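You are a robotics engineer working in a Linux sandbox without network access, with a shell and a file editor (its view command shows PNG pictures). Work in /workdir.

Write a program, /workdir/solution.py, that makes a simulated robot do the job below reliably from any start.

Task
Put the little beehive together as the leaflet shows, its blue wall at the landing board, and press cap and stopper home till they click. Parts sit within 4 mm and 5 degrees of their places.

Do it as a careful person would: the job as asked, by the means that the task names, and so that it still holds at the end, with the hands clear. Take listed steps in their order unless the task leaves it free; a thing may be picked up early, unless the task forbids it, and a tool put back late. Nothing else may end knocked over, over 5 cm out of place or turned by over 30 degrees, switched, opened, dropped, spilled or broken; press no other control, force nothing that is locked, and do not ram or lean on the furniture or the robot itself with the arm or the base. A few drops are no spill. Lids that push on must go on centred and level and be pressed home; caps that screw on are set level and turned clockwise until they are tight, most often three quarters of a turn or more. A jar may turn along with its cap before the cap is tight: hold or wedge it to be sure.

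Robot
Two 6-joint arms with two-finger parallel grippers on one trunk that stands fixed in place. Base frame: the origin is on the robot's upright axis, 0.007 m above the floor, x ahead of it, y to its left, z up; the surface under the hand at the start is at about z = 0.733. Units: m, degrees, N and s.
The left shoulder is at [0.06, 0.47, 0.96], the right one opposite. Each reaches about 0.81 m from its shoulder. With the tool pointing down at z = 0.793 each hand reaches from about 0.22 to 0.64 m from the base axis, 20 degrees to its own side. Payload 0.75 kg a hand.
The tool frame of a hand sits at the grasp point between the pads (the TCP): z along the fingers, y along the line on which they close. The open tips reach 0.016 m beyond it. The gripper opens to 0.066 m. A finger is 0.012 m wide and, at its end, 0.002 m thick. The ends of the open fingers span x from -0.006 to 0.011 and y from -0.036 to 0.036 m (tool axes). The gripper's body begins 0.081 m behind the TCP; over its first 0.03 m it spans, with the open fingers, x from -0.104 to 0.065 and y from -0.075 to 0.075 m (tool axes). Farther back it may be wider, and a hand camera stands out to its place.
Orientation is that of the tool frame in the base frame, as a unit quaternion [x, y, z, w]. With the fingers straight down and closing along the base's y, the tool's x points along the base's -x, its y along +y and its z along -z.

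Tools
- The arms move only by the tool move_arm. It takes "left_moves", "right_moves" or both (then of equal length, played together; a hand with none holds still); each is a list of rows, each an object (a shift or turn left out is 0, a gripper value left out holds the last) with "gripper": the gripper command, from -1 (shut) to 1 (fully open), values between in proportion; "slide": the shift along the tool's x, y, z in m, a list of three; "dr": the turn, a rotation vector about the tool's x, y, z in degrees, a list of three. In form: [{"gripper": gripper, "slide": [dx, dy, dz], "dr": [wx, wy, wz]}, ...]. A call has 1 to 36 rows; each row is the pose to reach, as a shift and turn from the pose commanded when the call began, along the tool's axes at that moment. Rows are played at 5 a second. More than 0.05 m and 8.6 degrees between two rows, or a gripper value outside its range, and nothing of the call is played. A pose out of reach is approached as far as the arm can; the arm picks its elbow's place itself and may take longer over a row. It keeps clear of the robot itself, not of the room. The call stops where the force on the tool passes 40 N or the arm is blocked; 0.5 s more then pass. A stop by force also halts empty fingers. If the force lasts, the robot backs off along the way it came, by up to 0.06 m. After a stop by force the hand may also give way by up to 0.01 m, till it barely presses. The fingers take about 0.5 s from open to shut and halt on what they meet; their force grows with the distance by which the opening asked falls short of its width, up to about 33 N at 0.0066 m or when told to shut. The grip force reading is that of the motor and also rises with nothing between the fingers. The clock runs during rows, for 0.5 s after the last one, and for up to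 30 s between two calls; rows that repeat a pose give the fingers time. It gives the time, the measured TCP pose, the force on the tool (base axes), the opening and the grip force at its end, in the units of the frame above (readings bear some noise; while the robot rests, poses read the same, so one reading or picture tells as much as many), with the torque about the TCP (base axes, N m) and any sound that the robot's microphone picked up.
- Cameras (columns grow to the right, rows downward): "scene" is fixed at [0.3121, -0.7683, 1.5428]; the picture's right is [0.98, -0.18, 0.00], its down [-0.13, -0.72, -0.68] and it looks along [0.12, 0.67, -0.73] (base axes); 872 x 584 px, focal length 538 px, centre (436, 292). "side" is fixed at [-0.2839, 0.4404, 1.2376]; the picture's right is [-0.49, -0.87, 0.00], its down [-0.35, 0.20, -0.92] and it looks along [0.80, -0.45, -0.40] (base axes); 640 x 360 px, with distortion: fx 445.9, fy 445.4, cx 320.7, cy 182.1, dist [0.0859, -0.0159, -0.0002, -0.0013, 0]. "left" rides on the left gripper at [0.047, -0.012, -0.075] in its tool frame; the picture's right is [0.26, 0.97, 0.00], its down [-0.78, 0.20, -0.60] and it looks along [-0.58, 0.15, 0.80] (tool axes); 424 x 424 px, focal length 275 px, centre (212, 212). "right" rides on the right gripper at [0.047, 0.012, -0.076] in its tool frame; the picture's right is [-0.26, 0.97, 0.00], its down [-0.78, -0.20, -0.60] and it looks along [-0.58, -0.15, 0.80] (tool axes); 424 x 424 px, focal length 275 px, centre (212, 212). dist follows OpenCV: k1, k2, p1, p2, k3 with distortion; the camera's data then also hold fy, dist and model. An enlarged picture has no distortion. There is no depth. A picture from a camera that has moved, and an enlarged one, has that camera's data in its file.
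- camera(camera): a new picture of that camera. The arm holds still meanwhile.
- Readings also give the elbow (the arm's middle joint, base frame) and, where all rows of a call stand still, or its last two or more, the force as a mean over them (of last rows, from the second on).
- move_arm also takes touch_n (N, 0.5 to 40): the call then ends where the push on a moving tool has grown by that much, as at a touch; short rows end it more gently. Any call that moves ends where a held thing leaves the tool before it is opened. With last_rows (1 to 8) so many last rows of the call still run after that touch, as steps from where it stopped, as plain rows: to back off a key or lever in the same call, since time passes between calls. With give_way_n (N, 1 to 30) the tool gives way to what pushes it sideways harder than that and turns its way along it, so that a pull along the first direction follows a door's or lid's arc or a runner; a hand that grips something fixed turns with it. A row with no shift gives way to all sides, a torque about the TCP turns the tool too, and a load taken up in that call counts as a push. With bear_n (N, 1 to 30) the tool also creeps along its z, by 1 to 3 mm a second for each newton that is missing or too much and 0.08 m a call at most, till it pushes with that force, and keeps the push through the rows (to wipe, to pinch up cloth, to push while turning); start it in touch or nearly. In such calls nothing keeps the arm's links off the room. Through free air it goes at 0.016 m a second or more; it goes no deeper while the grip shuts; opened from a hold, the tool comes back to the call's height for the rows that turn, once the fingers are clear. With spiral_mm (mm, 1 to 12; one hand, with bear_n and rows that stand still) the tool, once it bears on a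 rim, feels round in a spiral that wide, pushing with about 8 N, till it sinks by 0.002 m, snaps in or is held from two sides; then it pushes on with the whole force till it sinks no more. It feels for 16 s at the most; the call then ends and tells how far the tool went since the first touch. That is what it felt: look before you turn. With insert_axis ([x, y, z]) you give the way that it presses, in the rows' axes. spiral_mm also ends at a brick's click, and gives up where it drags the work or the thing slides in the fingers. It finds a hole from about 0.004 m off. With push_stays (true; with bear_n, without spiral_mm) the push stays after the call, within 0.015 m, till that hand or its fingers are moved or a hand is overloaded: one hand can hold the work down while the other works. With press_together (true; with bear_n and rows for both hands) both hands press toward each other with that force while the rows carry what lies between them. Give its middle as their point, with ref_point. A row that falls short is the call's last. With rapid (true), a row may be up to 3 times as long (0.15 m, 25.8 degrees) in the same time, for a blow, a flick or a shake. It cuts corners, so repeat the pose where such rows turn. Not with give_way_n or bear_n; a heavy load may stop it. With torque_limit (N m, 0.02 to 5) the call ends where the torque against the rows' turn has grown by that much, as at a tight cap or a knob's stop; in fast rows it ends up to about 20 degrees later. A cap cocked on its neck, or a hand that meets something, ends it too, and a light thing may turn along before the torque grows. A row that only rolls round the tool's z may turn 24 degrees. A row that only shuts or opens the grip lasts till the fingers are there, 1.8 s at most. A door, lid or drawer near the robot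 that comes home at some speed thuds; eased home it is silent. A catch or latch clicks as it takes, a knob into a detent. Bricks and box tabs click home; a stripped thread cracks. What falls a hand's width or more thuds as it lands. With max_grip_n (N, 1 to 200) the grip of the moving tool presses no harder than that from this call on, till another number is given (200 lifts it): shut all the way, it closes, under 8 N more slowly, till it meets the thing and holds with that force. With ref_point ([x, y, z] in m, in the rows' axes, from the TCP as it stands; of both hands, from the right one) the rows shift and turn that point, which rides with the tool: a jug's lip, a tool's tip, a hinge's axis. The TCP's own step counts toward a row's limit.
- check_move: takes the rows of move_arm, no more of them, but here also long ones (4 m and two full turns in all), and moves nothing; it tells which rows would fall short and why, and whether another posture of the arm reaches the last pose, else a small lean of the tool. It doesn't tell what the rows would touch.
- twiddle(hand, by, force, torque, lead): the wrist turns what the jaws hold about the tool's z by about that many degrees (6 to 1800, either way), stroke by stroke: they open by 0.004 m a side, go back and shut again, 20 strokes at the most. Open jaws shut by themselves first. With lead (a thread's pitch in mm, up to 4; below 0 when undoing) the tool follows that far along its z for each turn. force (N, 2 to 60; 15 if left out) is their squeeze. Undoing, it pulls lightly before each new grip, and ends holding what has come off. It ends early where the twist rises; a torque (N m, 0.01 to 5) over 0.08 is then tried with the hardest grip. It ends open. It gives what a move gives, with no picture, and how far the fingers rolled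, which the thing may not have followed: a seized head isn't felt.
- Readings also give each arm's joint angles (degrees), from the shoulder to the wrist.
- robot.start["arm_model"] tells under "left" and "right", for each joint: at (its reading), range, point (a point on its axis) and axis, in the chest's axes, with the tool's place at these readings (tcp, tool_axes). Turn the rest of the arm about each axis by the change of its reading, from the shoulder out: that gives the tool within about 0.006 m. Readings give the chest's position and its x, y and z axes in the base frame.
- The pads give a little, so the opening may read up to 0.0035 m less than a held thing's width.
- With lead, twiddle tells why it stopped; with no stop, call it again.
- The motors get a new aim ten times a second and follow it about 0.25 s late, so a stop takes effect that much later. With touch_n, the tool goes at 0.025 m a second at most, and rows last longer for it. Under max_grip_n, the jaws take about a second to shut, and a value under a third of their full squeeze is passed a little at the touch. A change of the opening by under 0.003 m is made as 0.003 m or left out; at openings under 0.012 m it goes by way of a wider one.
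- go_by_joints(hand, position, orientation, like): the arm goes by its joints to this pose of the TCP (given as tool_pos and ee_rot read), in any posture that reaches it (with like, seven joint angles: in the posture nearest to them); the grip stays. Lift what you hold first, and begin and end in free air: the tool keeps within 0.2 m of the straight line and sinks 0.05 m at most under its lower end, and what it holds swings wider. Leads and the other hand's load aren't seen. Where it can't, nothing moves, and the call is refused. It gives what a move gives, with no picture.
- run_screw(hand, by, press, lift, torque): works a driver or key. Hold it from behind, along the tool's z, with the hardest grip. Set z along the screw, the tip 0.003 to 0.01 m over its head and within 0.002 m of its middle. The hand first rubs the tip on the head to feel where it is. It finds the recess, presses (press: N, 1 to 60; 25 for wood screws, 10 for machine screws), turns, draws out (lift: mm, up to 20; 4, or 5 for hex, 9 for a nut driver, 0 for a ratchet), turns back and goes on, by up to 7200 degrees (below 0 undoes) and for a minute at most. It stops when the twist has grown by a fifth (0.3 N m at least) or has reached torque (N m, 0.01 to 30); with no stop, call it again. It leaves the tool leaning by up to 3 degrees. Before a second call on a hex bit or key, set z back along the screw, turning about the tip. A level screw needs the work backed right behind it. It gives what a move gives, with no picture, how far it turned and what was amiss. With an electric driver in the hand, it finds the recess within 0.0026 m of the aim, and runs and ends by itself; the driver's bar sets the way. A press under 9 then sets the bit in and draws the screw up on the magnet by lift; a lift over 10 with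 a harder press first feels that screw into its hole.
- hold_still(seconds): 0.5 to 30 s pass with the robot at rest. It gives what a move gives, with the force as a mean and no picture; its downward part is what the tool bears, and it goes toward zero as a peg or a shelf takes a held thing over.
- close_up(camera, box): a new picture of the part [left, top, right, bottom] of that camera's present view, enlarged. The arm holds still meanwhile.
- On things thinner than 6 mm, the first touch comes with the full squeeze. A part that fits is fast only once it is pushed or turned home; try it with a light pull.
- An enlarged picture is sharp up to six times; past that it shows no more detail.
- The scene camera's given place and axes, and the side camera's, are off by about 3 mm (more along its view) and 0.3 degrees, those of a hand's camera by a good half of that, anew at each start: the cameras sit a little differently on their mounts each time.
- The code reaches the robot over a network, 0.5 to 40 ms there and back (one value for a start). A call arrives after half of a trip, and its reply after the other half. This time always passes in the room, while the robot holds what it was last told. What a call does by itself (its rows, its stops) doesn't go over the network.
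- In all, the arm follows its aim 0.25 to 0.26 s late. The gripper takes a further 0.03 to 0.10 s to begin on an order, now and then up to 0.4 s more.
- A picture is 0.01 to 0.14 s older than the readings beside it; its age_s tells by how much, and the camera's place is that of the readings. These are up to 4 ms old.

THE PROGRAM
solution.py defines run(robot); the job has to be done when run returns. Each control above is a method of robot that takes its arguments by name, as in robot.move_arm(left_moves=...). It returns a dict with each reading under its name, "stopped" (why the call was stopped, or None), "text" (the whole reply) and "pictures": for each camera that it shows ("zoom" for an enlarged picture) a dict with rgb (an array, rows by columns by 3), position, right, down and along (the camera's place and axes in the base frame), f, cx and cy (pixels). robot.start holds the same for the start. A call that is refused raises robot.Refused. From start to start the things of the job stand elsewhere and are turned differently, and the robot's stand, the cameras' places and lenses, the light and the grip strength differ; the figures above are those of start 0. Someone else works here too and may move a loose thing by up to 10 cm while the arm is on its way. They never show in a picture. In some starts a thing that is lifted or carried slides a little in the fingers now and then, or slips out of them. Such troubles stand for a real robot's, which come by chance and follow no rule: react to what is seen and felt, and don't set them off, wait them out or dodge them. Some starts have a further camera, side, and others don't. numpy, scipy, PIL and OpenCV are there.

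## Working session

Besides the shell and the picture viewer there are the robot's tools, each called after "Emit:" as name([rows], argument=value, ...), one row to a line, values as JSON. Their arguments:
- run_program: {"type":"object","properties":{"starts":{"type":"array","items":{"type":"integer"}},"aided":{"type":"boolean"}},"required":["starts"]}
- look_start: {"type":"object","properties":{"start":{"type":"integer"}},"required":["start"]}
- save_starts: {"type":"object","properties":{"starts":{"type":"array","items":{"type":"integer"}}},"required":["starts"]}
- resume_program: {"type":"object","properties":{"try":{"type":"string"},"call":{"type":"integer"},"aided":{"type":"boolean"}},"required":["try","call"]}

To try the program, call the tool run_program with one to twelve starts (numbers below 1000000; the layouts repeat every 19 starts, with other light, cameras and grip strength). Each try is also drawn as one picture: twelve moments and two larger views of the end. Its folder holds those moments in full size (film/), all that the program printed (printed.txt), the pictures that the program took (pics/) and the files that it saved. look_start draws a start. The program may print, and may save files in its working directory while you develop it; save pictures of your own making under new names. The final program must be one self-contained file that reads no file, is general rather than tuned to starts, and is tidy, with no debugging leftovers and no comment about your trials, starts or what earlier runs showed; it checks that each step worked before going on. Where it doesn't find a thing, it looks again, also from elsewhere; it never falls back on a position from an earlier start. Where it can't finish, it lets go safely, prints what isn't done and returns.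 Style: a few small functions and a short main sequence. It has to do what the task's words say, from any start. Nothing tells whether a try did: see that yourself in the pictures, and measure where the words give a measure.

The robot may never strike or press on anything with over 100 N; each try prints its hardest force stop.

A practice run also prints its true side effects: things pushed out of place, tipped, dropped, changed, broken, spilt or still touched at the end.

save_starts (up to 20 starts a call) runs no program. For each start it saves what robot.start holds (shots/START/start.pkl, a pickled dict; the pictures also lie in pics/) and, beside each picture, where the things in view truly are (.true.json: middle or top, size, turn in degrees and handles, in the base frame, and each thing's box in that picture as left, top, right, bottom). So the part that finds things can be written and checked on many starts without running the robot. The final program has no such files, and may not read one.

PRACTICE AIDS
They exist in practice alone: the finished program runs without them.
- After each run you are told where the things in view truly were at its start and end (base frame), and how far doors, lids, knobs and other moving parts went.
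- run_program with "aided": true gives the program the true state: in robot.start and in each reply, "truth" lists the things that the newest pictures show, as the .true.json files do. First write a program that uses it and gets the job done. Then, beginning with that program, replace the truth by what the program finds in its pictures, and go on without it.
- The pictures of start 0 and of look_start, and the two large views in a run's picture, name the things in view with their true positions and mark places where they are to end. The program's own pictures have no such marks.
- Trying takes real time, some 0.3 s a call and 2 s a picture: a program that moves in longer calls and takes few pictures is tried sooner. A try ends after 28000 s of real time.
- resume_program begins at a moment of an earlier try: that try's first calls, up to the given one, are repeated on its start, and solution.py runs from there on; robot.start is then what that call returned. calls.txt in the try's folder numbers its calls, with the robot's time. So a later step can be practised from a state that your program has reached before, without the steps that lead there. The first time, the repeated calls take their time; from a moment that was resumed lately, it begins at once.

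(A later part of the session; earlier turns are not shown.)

Emit:
run_program(starts=[143,144,145,146,147,148,149])

```text
start 143: the program ran to its end; ended at 1301 s after 1506 calls; force stops 0; side effects: none; picture: runs/042_start143/film.png
truly, at the start (base frame, m): hive floor middle [0.581, -0.206, 0.816], turned 81.0 degrees; blue front wall middle [0.632, 0.101, 0.807], turned -100.0 degrees; white back wall middle [0.681, 0.092, 0.807], turned -100.0 degrees; end wall middle [0.587, 0.108, 0.807], turned -100.0 degrees; end wall middle [0.545, 0.116, 0.807], turned -100.0 degrees; yellow entrance slide middle [0.35, -0.243, 0.767], turned 92.0 degrees; green vent slide middle [0.435, -0.035, 0.751], turned 50.0 degrees; comb frame middle [0.414, 0.263, 0.797], turned -84.0 degrees; comb frame middle [0.419, 0.22, 0.797], turned -84.0 degrees; comb frame middle [0.424, 0.176, 0.797], turned -84.0 degrees; comb frame middle [0.429, 0.132, 0.797], turned -84.0 degrees; black feeder middle [0.434, 0.085, 0.797], turned -84.0 degrees; sugar slab middle [0.439, 0.04, 0.792], turned -84.0 degrees; crown board middle [0.425, -0.481, 0.76], turned -111.0 degrees; queen cage middle [0.423, -0.292, 0.783], turned 41.0 degrees; hive roof middle [0.623, -0.498, 0.782], turned -89.0 degrees
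truly, at the end (base frame, m): hive floor middle [0.517, -0.241, 0.816], turned 91.0 degrees; blue front wall middle [0.566, -0.239, 0.831], turned 91.0 degrees; white back wall middle [0.441, -0.242, 0.831], turned -89.0 degrees; end wall middle [0.506, -0.341, 0.831], turned 1.0 degrees; end wall middle [0.501, -0.14, 0.831], turned -179.0 degrees; yellow entrance slide middle [0.581, -0.239, 0.818], turned 91.0 degrees; green vent slide middle [0.426, -0.243, 0.818], turned -89.0 degrees; comb frame middle [0.504, -0.24, 0.831], turned -88.0 degrees; comb frame middle [0.505, -0.276, 0.831], turned -89.0 degrees; comb frame middle [0.502, -0.205, 0.831], turned -88.0 degrees; comb frame middle [0.506, -0.311, 0.831], turned -89.0 degrees; black feeder middle [0.501, -0.171, 0.831], turned 91.0 degrees; sugar slab middle [0.501, -0.171, 0.83], turned -89.0 degrees; crown board middle [0.504, -0.241, 0.885], turned 91.0 degrees; queen cage middle [0.505, -0.258, 0.861], turned -32.0 degrees; hive roof middle [0.503, -0.241, 0.905], turned 91.0 degrees
the end wall has shifted in the fingers
missing []

start 144: the program ran to its end; ended at 296 s after 326 calls; force stops 0; side effects: mh crown is still touched; picture: runs/042_start144/film.png
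truly, at the start (base frame, m): hive floor middle [0.594, -0.09, 0.81], turned -127.0 degrees; blue front wall middle [0.766, 0.121, 0.801], turned -123.0 degrees; white back wall middle [0.808, 0.093, 0.801], turned -123.0 degrees; end wall middle [0.728, 0.146, 0.801], turned -123.0 degrees; end wall middle [0.692, 0.169, 0.801], turned -123.0 degrees; yellow entrance slide middle [0.414, -0.212, 0.752], turned 126.0 degrees; green vent slide middle [0.528, 0.047, 0.746], turned 96.0 degrees; comb frame middle [0.671, 0.323, 0.791], turned -126.0 degrees; comb frame middle [0.645, 0.287, 0.791], turned -126.0 degrees; comb frame middle [0.619, 0.252, 0.791], turned -126.0 degrees; comb frame middle [0.593, 0.216, 0.791], turned -126.0 degrees; black feeder middle [0.566, 0.178, 0.791], turned -126.0 degrees; sugar slab middle [0.539, 0.141, 0.787], turned -126.0 degrees; crown board middle [0.243, -0.262, 0.754], turned -115.0 degrees; queen cage middle [0.383, 0.041, 0.778], turned 149.0 degrees; hive roof middle [0.413, -0.391, 0.777], turned -139.0 degrees
truly, at the end (base frame, m): hive floor middle [0.594, -0.09, 0.81], turned -127.0 degrees; blue front wall middle [0.766, 0.121, 0.801], turned -123.0 degrees; white back wall middle [0.808, 0.093, 0.801], turned -123.0 degrees; end wall middle [0.728, 0.146, 0.801], turned -123.0 degrees; end wall middle [0.692, 0.169, 0.801], turned -123.0 degrees; yellow entrance slide middle [0.414, -0.212, 0.752], turned 126.0 degrees; green vent slide middle [0.528, 0.047, 0.746], turned 96.0 degrees; comb frame middle [0.671, 0.323, 0.791], turned -126.0 degrees; comb frame middle [0.645, 0.287, 0.791], turned -126.0 degrees; comb frame middle [0.619, 0.252, 0.791], turned -126.0 degrees; comb frame middle [0.593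, 0.216, 0.791], turned -126.0 degrees; black feeder middle [0.566, 0.178, 0.791], turned -126.0 degrees; sugar slab middle [0.539, 0.141, 0.787], turned -126.0 degrees; crown board middle [0.485, -0.624, 1.059], turned -113.0 degrees; queen cage middle [0.383, 0.041, 0.778], turned 149.0 degrees; hive roof middle [0.402, -0.489, 0.777], turned -140.0 degrees
the roof is not where it was
the crown board has shifted in the fingers
there is no room for the crown board
there is no room for the crown board
there is no room for the crown board
there is no room for the crown board
there is no room for the crown board
there is no room for the crown board
there is no room for the crown board
there is no room for the crown board
there is no room for the crown board
there is no room for the crown board
there is no room for the crown board
there is no room for the crown board
there is no room for the crown board
there is no room for the crown board
there is no room for the crown board
there is no room for the crown board
there is no room for the crown board
there is no room for the crown board
missing ['white wall', 'blue wall', 'end wall']

start 145: the program ran to its end; ended at 3318 s after 1581 calls; force stops 2, the hardest at 42 N; side effects: none; picture: runs/042_start145/film.png
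truly, at the start (base frame, m): hive floor middle [0.474, -0.154, 0.799], turned -85.0 degrees; blue front wall middle [0.526, 0.146, 0.79], turned -74.0 degrees; white back wall middle [0.574, 0.16, 0.79], turned -74.0 degrees; end wall middle [0.482, 0.133, 0.79], turned -74.0 degrees; end wall middle [0.442, 0.122, 0.79], turned -74.0 degrees; yellow entrance slide middle [0.447, -0.345, 0.735], turned -59.0 degrees; green vent slide middle [0.33, -0.078, 0.735], turned -67.0 degrees; comb frame middle [0.313, 0.242, 0.78], turned -103.0 degrees; comb frame middle [0.303, 0.199, 0.78], turned -103.0 degrees; comb frame middle [0.293, 0.156, 0.78], turned -103.0 degrees; comb frame middle [0.283, 0.113, 0.78], turned -103.0 degrees; black feeder middle [0.272, 0.067, 0.78], turned -103.0 degrees; sugar slab middle [0.262, 0.022, 0.776], turned -103.0 degrees; crown board middle [0.237, -0.432, 0.743], turned -93.0 degrees; queen cage middle [0.276, -0.283, 0.767], turned 40.0 degrees; hive roof middle [0.496, -0.546, 0.766], turned 12.0 degrees
truly, at the end (base frame, m): hive floor middle [0.475, -0.154, 0.799], turned -85.0 degrees; blue front wall middle [0.425, -0.159, 0.814], turned -85.0 degrees; white back wall middle [0.551, -0.146, 0.814], turned 95.0 degrees; end wall middle [0.479, -0.052, 0.814], turned -175.0 degrees; end wall middle [0.498, -0.254, 0.814], turned 5.0 degrees; yellow entrance slide middle [0.411, -0.16, 0.802], turned -85.0 degrees; green vent slide middle [0.253, -0.068, 0.752], turned 63.0 degrees; comb frame middle [0.279, 0.249, 0.791], turned -103.0 degrees; comb frame middle [0.298, 0.193, 0.781], turned -102.0 degrees; comb frame middle [0.29, 0.156, 0.78], turned -102.0 degrees; comb frame middle [0.28, 0.113, 0.78], turned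 -102.0 degrees; black feeder middle [0.27, 0.067, 0.78], turned -102.0 degrees; sugar slab middle [0.262, 0.027, 0.776], turned -102.0 degrees; crown board middle [0.237, -0.432, 0.743], turned -93.0 degrees; queen cage middle [0.276, -0.283, 0.767], turned 40.0 degrees; hive roof middle [0.496, -0.546, 0.766], turned 12.0 degrees
stopped in row 1 (left hand): the force on the tool passed its limit at 40 N (the readings
the fingers do not get round the end wall
the fingers do not get round the green slide
the fingers do not get round the green slide
the fingers do not get round the green slide
the green slide has shifted in the fingers
the fingers do not get round the green slide
stopped in row 29 (right hand): the force on the tool passed its limit at 42 N (the readin
the fingers do not get round the green slide
stopped in row 12 (left hand): the held thing left the tool; the commanded pose is now the
the fingers do not get round the green slide
the fingers do not get round the green slide
missing ['green slide', 'feeder', 'slab']

start 146: the program ran to its end; ended at 1302 s after 1555 calls; force stops 0; side effects: none; picture: runs/042_start146/film.png
truly, at the start (base frame, m): hive floor middle [0.605, -0.05, 0.804], turned 110.0 degrees; blue front wall middle [0.563, 0.238, 0.795], turned -84.0 degrees; white back wall middle [0.612, 0.243, 0.795], turned -84.0 degrees; end wall middle [0.517, 0.233, 0.795], turned -84.0 degrees; end wall middle [0.475, 0.228, 0.795], turned -84.0 degrees; yellow entrance slide middle [0.43, -0.015, 0.74], turned -170.0 degrees; green vent slide middle [0.357, -0.214, 0.74], turned 95.0 degrees; comb frame middle [0.349, 0.307, 0.785], turned -82.0 degrees; comb frame middle [0.356, 0.263, 0.785], turned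 -82.0 degrees; comb frame middle [0.362, 0.22, 0.785], turned -82.0 degrees; comb frame middle [0.368, 0.176, 0.785], turned -82.0 degrees; black feeder middle [0.374, 0.414, 0.779], turned 147.0 degrees; sugar slab middle [0.382, 0.084, 0.781], turned -82.0 degrees; crown board middle [0.429, -0.385, 0.748], turned -96.0 degrees; queen cage middle [0.594, -0.26, 0.772], turned -78.0 degrees; hive roof middle [0.643, -0.444, 0.771], turned 95.0 degrees
truly, at the end (base frame, m): hive floor middle [0.502, -0.195, 0.804], turned 91.0 degrees; blue front wall middle [0.552, -0.194, 0.819], turned 91.0 degrees; white back wall middle [0.426, -0.195, 0.819], turned -89.0 degrees; end wall middle [0.49, -0.296, 0.819], turned 1.0 degrees; end wall middle [0.487, -0.094, 0.819], turned -179.0 degrees; yellow entrance slide middle [0.567, -0.194, 0.807], turned 91.0 degrees; green vent slide middle [0.411, -0.196, 0.807], turned -89.0 degrees; comb frame middle [0.49, -0.194, 0.819], turned -89.0 degrees; comb frame middle [0.489, -0.229, 0.819], turned -89.0 degrees; comb frame middle [0.49, -0.16, 0.819], turned 91.0 degrees; comb frame middle [0.491, -0.264, 0.819], turned -89.0 degrees; black feeder middle [0.49, -0.124, 0.819], turned 91.0 degrees; sugar slab middle [0.489, -0.123, 0.819], turned -89.0 degrees; crown board middle [0.49, -0.194, 0.873], turned 91.0 degrees; queen cage middle [0.491, -0.211, 0.85], turned -59.0 degrees; hive roof middle [0.489, -0.195, 0.894], turned 91.0 degrees
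missing []

start 147: the program ran to its end; ended at 1578 s after 1754 calls; force stops 0; side effects: none; picture: runs/042_start147/film.png
truly, at the start (base frame, m): hive floor middle [0.691, -0.15, 0.81], turned 179.0 degrees; blue front wall middle [0.732, 0.138, 0.801], turned -89.0 degrees; white back wall middle [0.782, 0.139, 0.801], turned -89.0 degrees; end wall middle [0.686, 0.138, 0.801], turned -89.0 degrees; end wall middle [0.645, 0.137, 0.801], turned -89.0 degrees; yellow entrance slide middle [0.575, -0.33, 0.746], turned 131.0 degrees; green vent slide middle [0.509, -0.107, 0.752], turned -100.0 degrees; comb frame middle [0.55, 0.292, 0.791], turned -102.0 degrees; comb frame middle [0.542, 0.249, 0.791], turned -102.0 degrees; comb frame middle [0.533, 0.206, 0.791], turned -102.0 degrees; comb frame middle [0.524, 0.163, 0.791], turned -102.0 degrees; black feeder middle [0.515, 0.117, 0.791], turned -102.0 degrees; sugar slab middle [0.506, 0.072, 0.787], turned -102.0 degrees; crown board middle [0.492, -0.545, 0.754], turned 98.0 degrees; queen cage middle [0.498, -0.199, 0.778], turned 1.0 degrees; hive roof middle [0.718, -0.456, 0.777], turned -96.0 degrees
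truly, at the end (base frame, m): hive floor middle [0.524, -0.303, 0.81], turned -110.0 degrees; blue front wall middle [0.477, -0.286, 0.825], turned -110.0 degrees; white back wall middle [0.596, -0.329, 0.825], turned 70.0 degrees; end wall middle [0.571, -0.212, 0.825], turned 160.0 degrees; end wall middle [0.503, -0.403, 0.825], turned -20.0 degrees; yellow entrance slide middle [0.464, -0.282, 0.813], turned -110.0 degrees; green vent slide middle [0.61, -0.334, 0.813], turned 70.0 degrees; comb frame middle [0.561, -0.242, 0.825], turned 70.0 degrees; comb frame middle [0.526, -0.34, 0.825], turned 70.0 degrees; comb frame middle [0.549, -0.274, 0.825], turned -110.0 degrees; comb frame middle [0.538, -0.307, 0.825], turned -110.0 degrees; black feeder middle [0.513, -0.373, 0.825], turned -110.0 degrees; sugar slab middle [0.515, -0.374, 0.825], turned -110.0 degrees; crown board middle [0.537, -0.307, 0.879], turned -110.0 degrees; queen cage middle [0.543, -0.29, 0.856], turned 24.0 degrees; hive roof middle [0.537, -0.307, 0.9], turned 70.0 degrees
the fingers do not get round the yellow slide
the yellow slide has shifted in the fingers
missing []

start 148: the program ran to its end; ended at 1358 s after 1527 calls; force stops 0; side effects: none; picture: runs/042_start148/film.png
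truly, at the start (base frame, m): hive floor middle [0.597, -0.163, 0.814], turned -105.0 degrees; blue front wall middle [0.693, 0.097, 0.805], turned -120.0 degrees; white back wall middle [0.736, 0.072, 0.805], turned -120.0 degrees; end wall middle [0.653, 0.12, 0.805], turned -120.0 degrees; end wall middle [0.616, 0.14, 0.805], turned -120.0 degrees; yellow entrance slide middle [0.357, -0.018, 0.75], turned -57.0 degrees; green vent slide middle [0.544, -0.397, 0.75], turned 89.0 degrees; comb frame middle [0.514, 0.255, 0.795], turned -104.0 degrees; comb frame middle [0.503, 0.212, 0.795], turned -104.0 degrees; comb frame middle [0.493, 0.169, 0.795], turned -104.0 degrees; comb frame middle [0.482, 0.127, 0.795], turned -104.0 degrees; black feeder middle [0.471, 0.081, 0.795], turned -104.0 degrees; sugar slab middle [0.46, 0.036, 0.79], turned -104.0 degrees; crown board middle [0.335, -0.457, 0.758], turned -103.0 degrees; queen cage middle [0.612, -0.338, 0.781], turned -74.0 degrees; hive roof middle [0.557, -0.56, 0.78], turned -14.0 degrees
truly, at the end (base frame, m): hive floor middle [0.5, -0.309, 0.814], turned -90.0 degrees; blue front wall middle [0.45, -0.309, 0.829], turned -90.0 degrees; white back wall middle [0.576, -0.31, 0.829], turned 90.0 degrees; end wall middle [0.514, -0.208, 0.829], turned 0.0 degrees; end wall middle [0.512, -0.41, 0.829], turned 0.0 degrees; yellow entrance slide middle [0.436, -0.309, 0.816], turned -90.0 degrees; green vent slide middle [0.591, -0.31, 0.816], turned 90.0 degrees; comb frame middle [0.514, -0.239, 0.829], turned 90.0 degrees; comb frame middle [0.514, -0.344, 0.829], turned -90.0 degrees; comb frame middle [0.512, -0.274, 0.829], turned -90.0 degrees; comb frame middle [0.514, -0.309, 0.829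], turned -90.0 degrees; black feeder middle [0.512, -0.379, 0.829], turned -90.0 degrees; sugar slab middle [0.513, -0.38, 0.828], turned -90.0 degrees; crown board middle [0.513, -0.31, 0.883], turned -90.0 degrees; queen cage middle [0.513, -0.293, 0.859], turned -60.0 degrees; hive roof middle [0.513, -0.309, 0.903], turned 90.0 degrees
missing []

start 149: the program ran to its end; ended at 1328 s after 1515 calls; force stops 0; side effects: none; picture: runs/042_start149/film.png
truly, at the start (base frame, m): hive floor middle [0.646, -0.142, 0.808], turned -78.0 degrees; blue front wall middle [0.641, 0.169, 0.799], turned -86.0 degrees; white back wall middle [0.691, 0.173, 0.799], turned -86.0 degrees; end wall middle [0.595, 0.166, 0.799], turned -86.0 degrees; end wall middle [0.554, 0.163, 0.799], turned -86.0 degrees; yellow entrance slide middle [0.482, -0.059, 0.744], turned 112.0 degrees; green vent slide middle [0.495, -0.192, 0.744], turned 39.0 degrees; comb frame middle [0.455, 0.308, 0.789], turned -99.0 degrees; comb frame middle [0.448, 0.265, 0.789], turned -99.0 degrees; comb frame middle [0.441, 0.222, 0.789], turned -99.0 degrees; comb frame middle [0.433, 0.178, 0.789], turned -99.0 degrees; black feeder middle [0.426, 0.132, 0.789], turned -99.0 degrees; sugar slab middle [0.418, 0.086, 0.784], turned -99.0 degrees; crown board middle [0.39, -0.421, 0.752], turned -82.0 degrees; queen cage middle [0.484, 0.021, 0.775], turned -8.0 degrees; hive roof middle [0.596, -0.453, 0.774], turned -82.0 degrees
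truly, at the end (base frame, m): hive floor middle [0.534, -0.277, 0.808], turned -94.0 degrees; blue front wall middle [0.485, -0.272, 0.823], turned -94.0 degrees; white back wall middle [0.611, -0.281, 0.823], turned 86.0 degrees; end wall middle [0.555, -0.176, 0.823], turned 176.0 degrees; end wall middle [0.541, -0.378, 0.823], turned 176.0 degrees; yellow entrance slide middle [0.471, -0.271, 0.81], turned -94.0 degrees; green vent slide middle [0.625, -0.282, 0.81], turned 86.0 degrees; comb frame middle [0.551, -0.207, 0.823], turned 86.0 degrees; comb frame middle [0.547, -0.311, 0.823], turned -94.0 degrees; comb frame middle [0.549, -0.242, 0.823], turned 86.0 degrees; comb frame middle [0.403, -0.593, 0.783], turned -64.0 degrees; black feeder middle [0.544, -0.347, 0.823], turned -94.0 degrees; sugar slab middle [0.543, -0.347, 0.822], turned -94.0 degrees; crown board middle [0.39, -0.421, 0.752], turned -82.0 degrees; queen cage middle [0.484, 0.021, 0.775], turned -8.0 degrees; hive roof middle [0.596, -0.597, 0.774], turned -96.0 degrees
the white wall is not where it was
the frame is not where it was
the frame is not where it was
the frame is not where it was
the frame is not where it was
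the frame is not where it was
the frame is not where it was
the frame is not where it was
the frame is not where it was
the frame is not where it was
the frame is not where it was
the frame is not where it was
the frame is not where it was
missing ['frame', 'crown board', 'cage']
```

```bash
cd /workdir && wc src/*.py && ./sm 042
```

```text
   187    902   6710 src/a_geometry.py
   123   1108   7708 src/b_parts.py
   215   1478  11408 src/c_vision.py
   135   1096   7177 src/d_kinematics.py
   203   1346  10933 src/e_arm.py
   233   1347  11483 src/f_bench.py
    69    455   3771 src/g_ways.py
   373   2795  22535 src/h_finding.py
   232   1682  12477 src/i_grasps.py
   279   1543  13198 src/j_handling.py
   474   3569  28684 src/k_dragging.py
    79    338   2936 src/l_main.py
  2602  17659 139020 total
143 0:ApAppDpDppmd 1:ppmd 2:ppmd 3:p! 3:pmd 4:pppmmmd 5:pppmd 6:ppmd 7:pmd 8:ppmd 9:ppmd 10:ppmmd 11:ppmd 12:pmd 13:pmd 14:pmd 15:pmd 16:pmd tidy:
144 0:Ap! 0:Ap! 0:A! 0:A! 0:A! 0:A! 0:A! 0:A! 0:A! 0:A! tidy:A!A!A!A!A!A!A!A!A!A!
145 0:ppmd 1:ppmd 2:ppmmd 3:pF!F 3:p! 3:ppmd 4:pppmd 5:ppRp! 5:p!R 5:p!! 5:p! 5:pF!FR 5:RpRRRRRR!R!RRRRRRR 5:RpRRRRRRRR!RRRRLRRRRR 5:Rp! tidy:RR
146 0:ApApApApAppDppmd 1:ppmddd 2:ppmdd 3:ppmmd 4:pppmd 5:pppmd 6:ppmd 7:pmd 8:ppmmd 9:ppmdddd 10:ppmd 11:ppmd 12:pmd 13:pmd 14:pmd 15:pmd 16:pmd tidy:
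147 0:ApApApApAppDpDpDppmd 1:ppmd 2:ppmd 3:ppmd 4:ppp! 4:p! 4:pmd 5:pppmd 6:ppmd 7:ppmd 8:ppmd 9:ppmd 10:ppmd 11:ppmdd 12:pmmd 13:pmd 14:pmd 15:pmd 16:pDpmd tidy:
148 0:ApAppDpDppmdd 1:ppmd 2:ppmd 3:ppmd 4:ppmd 5:pppmd 6:ppmd 7:ppmd 8:ppmd 9:ppmd 10:ppmd 11:ppmd 12:pmd 13:pmd 14:pmd 15:pmd 16:pmd tidy:pD
149 0:ApApAppDpD! 0:ppmd 1:ppmd 2:ppmd 3:ppmmd 4:pppmd 5:pppmd 6:ppmd 7:ppmd 8:ppmd 9:! 9:ppmd 10:! 10:ppmd 11:pp!! 11:! 11:!!! 11:! 11:!! 11:! tidy:A
```

```bash
cd /workdir && cat src/j_handling.py src/l_main.py
```

```text
# ---------------------------------------------------------------- taking and passing on

def opening(bench, part, tool, width):
    """The finger gap that leaves the most room both inside and outside the fingers."""
    gaps = np.minimum(width + np.arange(5, 28, 2), 66)
    balls = placed(tool, hand_balls(gaps))
    outside, own = room(balls, bench.obstacles(part)) / MM, room(balls, [part] if part else []) / MM
    inside = (gaps - width) / 2 - 2 * (np.maximum.accumulate(own) - own)
    return gaps[np.argmax(np.minimum(outside + 1, inside) + gaps / 50)]


def look_among(bench, part, guesses, seats=()):
    """Looks which of several guessed poses a part has; gives its support."""
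    return bench.look(part, around(np.vstack([apply(T, part.shape.corners) for T in guesses]), 0), 3, guesses, seats)[part]


def swings(arm, hold):
    """The poses that a part may have come to by sliding and swinging between the fingers."""
    return [arm.T @ shift(*PINCH) @ turn("y", swing) @ shift(z=min(abs(swing), 3)) @ shift(*-PINCH) @ inv(hold)
            for swing in (0, -15, 15, -32, 32, -50, 50, -70, 70)]


def confirm(bench, part, points=None, scale=1.0):
    """Looks at a part, and complains if it or a thing near it does not show where it should be."""
    before = part.base.hold if part.base in bench.arms else None
    support = bench.look(part, points, scale)
    if before is not None:
        slipped = lambda *most: np.greater(apart(before @ shift(*PINCH), part.base.hold @ shift(*PINCH)), most).any()
        if slipped(4, 6) or support[part][0] < 0.2 and support[part][1] > 30:
            support[part] = look_among(bench, part, [part.T, *swings(part.base, before)])
        if slipped(8, 8):
            raise Trouble(f"the {part.name} has shifted in the fingers")
    near = [body for body in bench.resting(part)
            if not body.base and np.linalg.norm(body.middle - part.middle) < body.shape.radius + 0.15]
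    for body in (part, *near):
        if astray(support[body]) and astray(bench.look(body, scale=4)[body]):
            raise Trouble(f"the {body.name} is not where it was")


def locate(bench, part, guesses):
    look_among(bench, part, guesses)
    confirm(bench, part, scale=2)


def pinch(bench, arm, part, k, lean=0):
    """Brings the open fingers round a part by one of its grasps, looking on the way, and shuts them."""
    grasps = grasps_of(part.name)
    grasp, width = grasps.askew(lean)[k], grasps.spans(lean)[k]
    gap = opening(bench, part, part.T @ grasp, width)
    part.misses.append(grasp)
    travel(bench, arm, part.T @ grasp @ shift(z=-50), gap)
    confirm(bench, part, scale=3)
    arm.glide(part.T @ grasp @ shift(z=-22))
    confirm(bench, part, around(apply(part.T @ grasp, PINCH * MM), 30))
    arm.settle(part.T @ grasp @ shift(z=-20), [PINCH * MM], (gap - width) / 4 + 0.5, 3)
    arm.glide(part.T @ grasp, 8, free=False)
    if arm.settle(part.T @ grasp, [PINCH * MM], 1.5, 3, free=False) > 4:
        raise Trouble(f"the fingers do not get round the {part.name}")
    arm.grip(0)
    if grasps.width[k] and not max(grasps.width[k] - 4, 0.8) < arm.gap < width + 3:
        arm.grip(gap)
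        if len(part.misses) > 2 and part in bench.loose():
            let_go(bench, arm, part)
            bench.lose(part)
        raise Trouble(f"the fingers missed the {part.name}")
    part.misses.pop()
    if racked(part) and lean:
        slant = lean_of(part) + lean
        part.T = leaning(part, np.clip(slant, -8, 8))
        arm.glide(part.T @ grasps.askew(slant - lean_of(part))[k], 4, free=False)


def seize(arm, part, k):
    """Notes that the part is now in the hand, with the pinched place squarely between the fingers."""
    at = grasps_of(part.name).at[k]
    A = inv(arm.T) @ part.T @ at
    swing = Rotation.align_vectors([(0, np.sign(A[1, 1]), 0)], [A[:3, 1]])[0].as_rotvec()
    arm.held, arm.hold, part.base = part, at @ inv(nudged(A, np.r_[0, -A[1, 3], 0, swing])), arm


def let_go(bench, arm, part):
    """Opens the fingers as far as there is room, and draws them back."""
    arm.held = None
    arm.grip(opening(bench, part, arm.T, arm.gap + 1))
    arm.glide(arm.T @ shift(z=-32), 10)


def lift_clear(bench, arm, least=LIFT):
    """Raises the hand by at least so much if it can, and on till its load is free of the things about it."""
    tools = np.array([shift(z=height) for height in range(0, 140, 12)]) @ arm.T
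    postures = backward(arm.shoulder, tools)
    tools = tools[:max(np.isfinite(np.cumsum(strain(postures))).sum(), (postures[:3, 2] > 22 * DEG).sum(), 1)]
    tools = tools[min(least // 12, len(tools) - 1):]
    spare = room(placed(tools @ inv(arm.hold), arm.held.shape.balls), bench.obstacles(), 20 * MM) if arm.held else 0
    if least or np.argmax(spare):
        arm.glide(tools[np.argmax(spare)], 6, free=False)


def take(bench, arm, part, k, lean):
    """Picks a part up with one of its grasps; if what it stood in comes along, it is put back."""
    pinch(bench, arm, part, k, lean)
    base, rest, low = part.base, part.T, arm.T
    seize(arm, part, k)
    lift_clear(bench, arm)
    if base and astray(bench.look(base)[base]):
        arm.glide(low, 4, free=False)
        part.base, part.T, part.misses = base, rest, [*part.misses, arm.hold]
        let_go(bench, arm, part)
        raise Trouble(f"the {part.name} sticks in the {base.name}")
    confirm(bench, part, scale=2)
    lift_clear(bench, arm, 0)


def hand_over(bench, giver, onward):
    """Passes a part to the other hand, which takes it by the grasp that is best for what follows."""
    part, taker = giver.held, bench.other(giver)
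    k, meeting = plan_meeting(bench, giver, onward)
    park(bench, taker)
    travel(bench, giver, meeting)
    pinch(bench, taker, part, k)
    seize(taker, part, k)
    let_go(bench, giver, part)
    park(bench, giver)
    return taker


def fetch(bench, part, place):
    """Gets a part into a hand that can set it in its place."""
    grasps = grasps_of(part.name)
    if part.base not in bench.arms:
        confirm(bench, part, scale=3)
        onward = onward_costs(bench, part, place, 3)
        picks = {arm: pick_costs(bench, arm, part) for arm in bench.arms}
        arm = min(bench.arms, key=lambda arm: (picks[arm][0] + onward[arm]).min())
        costs = picks[arm][0] + onward[arm]
        if not np.isfinite(costs.min()):
            bench.urgency *= 2
            raise Trouble(f"the {part.name} is out of reach")
        park(bench, bench.other(arm))
        take(bench, arm, part, costs.argmin(), picks[arm][1][costs.argmin()])
    for later in (2, 1, 0, 0):
        arm = part.base
        onward = onward_costs(bench, part, place, later)[bench.other(arm)]
        direct = place_costs(bench, arm, part, place, arm.hold[None], np.array([arm.gap]))[0][0]
        if direct + grasps.slippage_cost(arm.hold) <= HAND_OVER_COST + 1 + (grasps.beside(arm.hold, arm.gap) + onward).min():
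            break
        hand_over(bench, arm, onward)
    return part.base


# ---------------------------------------------------------------- setting parts in

def put_down(bench, arm, place):
    """Sets the held part on the table."""
    part = arm.held
    seat = place.poses()[place_costs(bench, arm, part, place, arm.hold[None], np.array([arm.gap]))[1][0]]
    travel(bench, arm, shift(z=place.entry + HOVER) @ seat @ arm.hold)
    confirm(bench, part, scale=3)
    arm.glide(shift(z=-2) @ seat @ arm.hold, 4, free=False)
    arm.ease()
    part.base, part.T = None, seat
    let_go(bench, arm, part)
    confirm(bench, part, scale=3)


def bear_down(arm, limit):
    """Pushes straight down, ever harder, till there is a click or the force reaches the limit, and eases off again."""
    rest, ordered, torque = arm.aim, backward(arm.origin, arm.aim), -arm.lever(arm.q)[2]
    for newtons in range(3, 48, 3):
        if arm.clicked or np.linalg.norm(arm.force) > limit:
            break
        arm.send(line(arm.aim, forward(arm.origin, ordered + newtons * torque / STIFFNESS)[0], 4, 2))
        log('press', newtons, arm.force, arm.T[:3, 3] * 1e3)
    arm.send(line(arm.aim, rest, 10, 4))


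def top_of(part, aside=0):
    """The point of a part's surface straight over its middle, or over a point beside that."""
    column = np.r_[part.middle + aside, 0] + np.outer(np.arange(60, -60, -0.25) * MM, (0, 0, 1, 0))
    return column[np.argmax(room(column[:, None], [part]) <= 0), :3]


def touch_top(bench, arm, part, attitude, aside=0):
    """Sets the tips of the shut fingers on top of a part."""
    above = lambda height: shift(z=height) @ pose(top_of(part, aside), attitude) @ shift(*-PINCH)
    travel(bench, arm, above(25))
    arm.grip(0)
    confirm(bench, part, scale=2)
    arm.settle(above(8), [PINCH * MM], 1.5, 4)
    arm.glide(above(0), 3, free=False)


class Insertion:
    """The way of a held part into the seat that suits the hand best."""

    def __init__(self, bench, arm, place):
        self.bench, self.arm, self.place, self.part = bench, arm, place, arm.held
        self.choice = place_costs(bench, arm, arm.held, place, arm.hold[None], np.array([arm.gap]))[1][0]

    @property
    def seat(self):
        return self.place.poses()[self.choice]

    def tool(self, height):
        return shift(z=height) @ self.seat @ self.place.lean @ self.arm.hold

    def feet(self):
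        """How far the part's feet are from where they belong (mm)."""
        return (apply(self.part.T, self.place.feet) - apply(self.seat, self.place.feet)) / MM

    def approach(self):
        travel(self.bench, self.arm, shift(z=self.place.entry + HOVER) @ self.seat @ self.place.stand_off @ self.arm.hold)
        confirm(self.bench, self.part, scale=3)
        if self.place.entry > self.place.mouth:
            self.arm.settle(self.tool(self.place.entry + 6), apply(inv(self.arm.hold), [(0, 0, 0)]), (1.5, 1.5, 5), 3)

    def enter(self):
        """Tries the mouth, aiming against each miss, till the part's feet are in."""
        arm, mouth, aim = self.arm, self.place.mouth, np.zeros(2)
        look = lambda: confirm(self.bench, self.part, around(apply(shift(z=mouth) @ self.seat, self.place.feet), 22))
        for attempt in range(8):
            aside = shift(*aim + self.bench.random.normal(size=2) * 0.2 * max(attempt - 2, 0))
            arm.glide(aside @ self.tool(mouth + 5), 10)
            look()
            arm.settle(aside @ self.tool(mouth + 3), apply(inv(arm.hold), self.place.feet), (0.7, 0.7, 2))
            arm.glide(aside @ self.tool(mouth - 8), 3, free=False)
            look()
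            log('   mouth', offset(self.seat, self.part.T) * SC, self.feet()[:, 2].max() - mouth, aside[:2, 3] * 1e3)
            if arm.clicked or self.feet()[:, 2].max() < mouth - 3.2 and np.abs(self.feet()[:, :2]).max() < 4:
                return
            aim = np.clip(0.6 * (aim - self.feet()[:, :2].mean(0)), -1.5, 1.5)
        raise Trouble(f"the {self.part.name} does not go in")

    def sink(self):
        """Lowers the part to its seat, or to where it may drop the rest of the way; where it sticks, it is eased and aimed anew."""
        arm, drop = self.arm, self.place.drop
        for beyond in (2, 4, 7, 12):
            arm.glide(self.tool(drop - beyond), 8, free=False)
            confirm(self.bench, self.part)
            height = self.feet()[:, 2].max()
            log('   down', offset(self.seat, self.part.T) * SC, self.arm.force, height)
            if arm.clicked or height < 1.2 * drop + 3 + 3 * self.place.clicks or beyond == 12:
                break
            arm.glide(self.tool(height + 3), 4, free=False)
            arm.settle(self.tool(height + 2), apply(inv(arm.hold), self.place.feet), (0.7, 0.7, 3), 4, free=False)

    def check(self):
        """Looks whether the part that was let go has stayed, from elsewhere too if it hardly shows."""
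        bench, part = self.bench, self.part
        if self.arm.thudded:
            bench.lose(part)
            raise Trouble(f"the {part.name} has fallen")
        guesses = [self.seat, *line(self.seat, part.T, 12, 90)]
        if look_among(bench, part, guesses, [self.seat])[1] < 50 or not self.place.holds(part):
            park(bench, self.arm)
            for _ in outlooks_on(bench, [part.middle]):
                look_among(bench, part, guesses, [self.seat])
                confirm(bench, part, scale=0.5)
        confirm(bench, part, scale=0.5)


def set_in(bench, arm, place):
    """Lowers the held part into its place, presses it home if it is one that clicks, and lets it go."""
    part, way = arm.held, Insertion(bench, arm, place)
    way.approach()
    way.enter()
    way.sink()
    if place.clicks:
        bear_down(arm, 27)
    part.base, arm.thudded, attitude = place.base, False, arm.T[:3, :3]
    let_go(bench, arm, part)
    way.check()
    if place.clicks and not arm.clicked:
        touch_top(bench, arm, part, attitude)
        bear_down(arm, 36)
        arm.glide(shift(z=30) @ arm.T)
    log('   SEATED', part.name, (inv(way.seat) @ part.T)[:3, 3] * 1e3, offset(way.seat, part.T)[3:] / DEG, arm.clicked)
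    if not place.holds(part) or place.clicks and not arm.clicked:
        raise Trouble(f"the {part.name} does not sit right")
# ---------------------------------------------------------------- the job

def free_hand(bench, arm):
    """After a mishap: finds out whether a hand still has its part, and gets it clear of things."""
    part = arm.held
    if part:
        arm.grip(0)
        if arm.clicked:
            part.base = bench.floor
        if arm.gap > 0.8 and part.base is arm:
            lift_clear(bench, arm, 96)
            return locate(bench, part, swings(arm, arm.hold))
        arm.held = None
        if part.base is arm:
            bench.lose(part)
    if arm.shut or clearance(bench, arm, backward(arm.shoulder, arm.T[None]))[0] < 15 * MM:
        let_go(bench, arm, part)
    if arm.T[2, 3] < bench.table.T[2, 3] + 0.18:
        lift_clear(bench, arm, 96)


def recover(bench):
    for arm in sorted(bench.arms, key=lambda arm: arm.held is not None):
        free_hand(bench, arm)
    take_stock(bench)


def persist(bench, step, *arguments):
    """Does a step, and after each mishap sorts things out and tries it again; tells whether it got done."""
    for attempt in range(10):
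        try:
            if attempt:
                recover(bench)
            step(bench, *arguments)
            return True
        except (Trouble, bench.robot.Refused) as trouble:
            print(trouble)
    return False


def empty_hands(bench, wanted=None):
    """Puts down what the hands hold, but for the wanted part."""
    for arm in bench.arms:
        if arm.held not in (None, wanted) and not set_aside(bench, arm.held, footprint(HIVE, [bench.floor.T]), bench.floor.T):
            raise Trouble(f"there is no room for the {arm.held.name}")


def fill(bench, place):
    """Gets a part of the right kind into a place of the hive."""
    spare = [part for part in bench.named(place.name) if all(part is not other.part for other in LEAFLET)]
    if not spare:
        raise Trouble(f"the {place.name} is not to be seen")
    place.base = bench.floor
    part = max(spare, key=lambda part: (part.base is place.base, part.base in bench.arms, not part.base, part.middle[0]))
    if not place.holds(part) or place.clicks and not any(arm.clicked for arm in bench.arms):
        empty_hands(bench, part)
        bring_hive(bench, part, place)
        bring_part(bench, part)
        set_in(bench, fetch(bench, part, place), place)
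    place.part, part.base, bench.urgency = part, place.base, 1
    for arm in bench.arms:
        arm.clicked = False


def stand_back(bench):
    for arm in bench.arms:
        park(bench, arm)


def run(robot):
    bench = Bench(robot)
    if persist(bench, survey):
        for place in LEAFLET:
            if not persist(bench, fill, place):
                break
    for step in (empty_hands, put_rack_back, stand_back):
        persist(bench, step)
    missing = [place.name for place in LEAFLET if not place.part]
    print("Not fitted: " + ", ".join(missing) if missing else "The hive is put together.")
```

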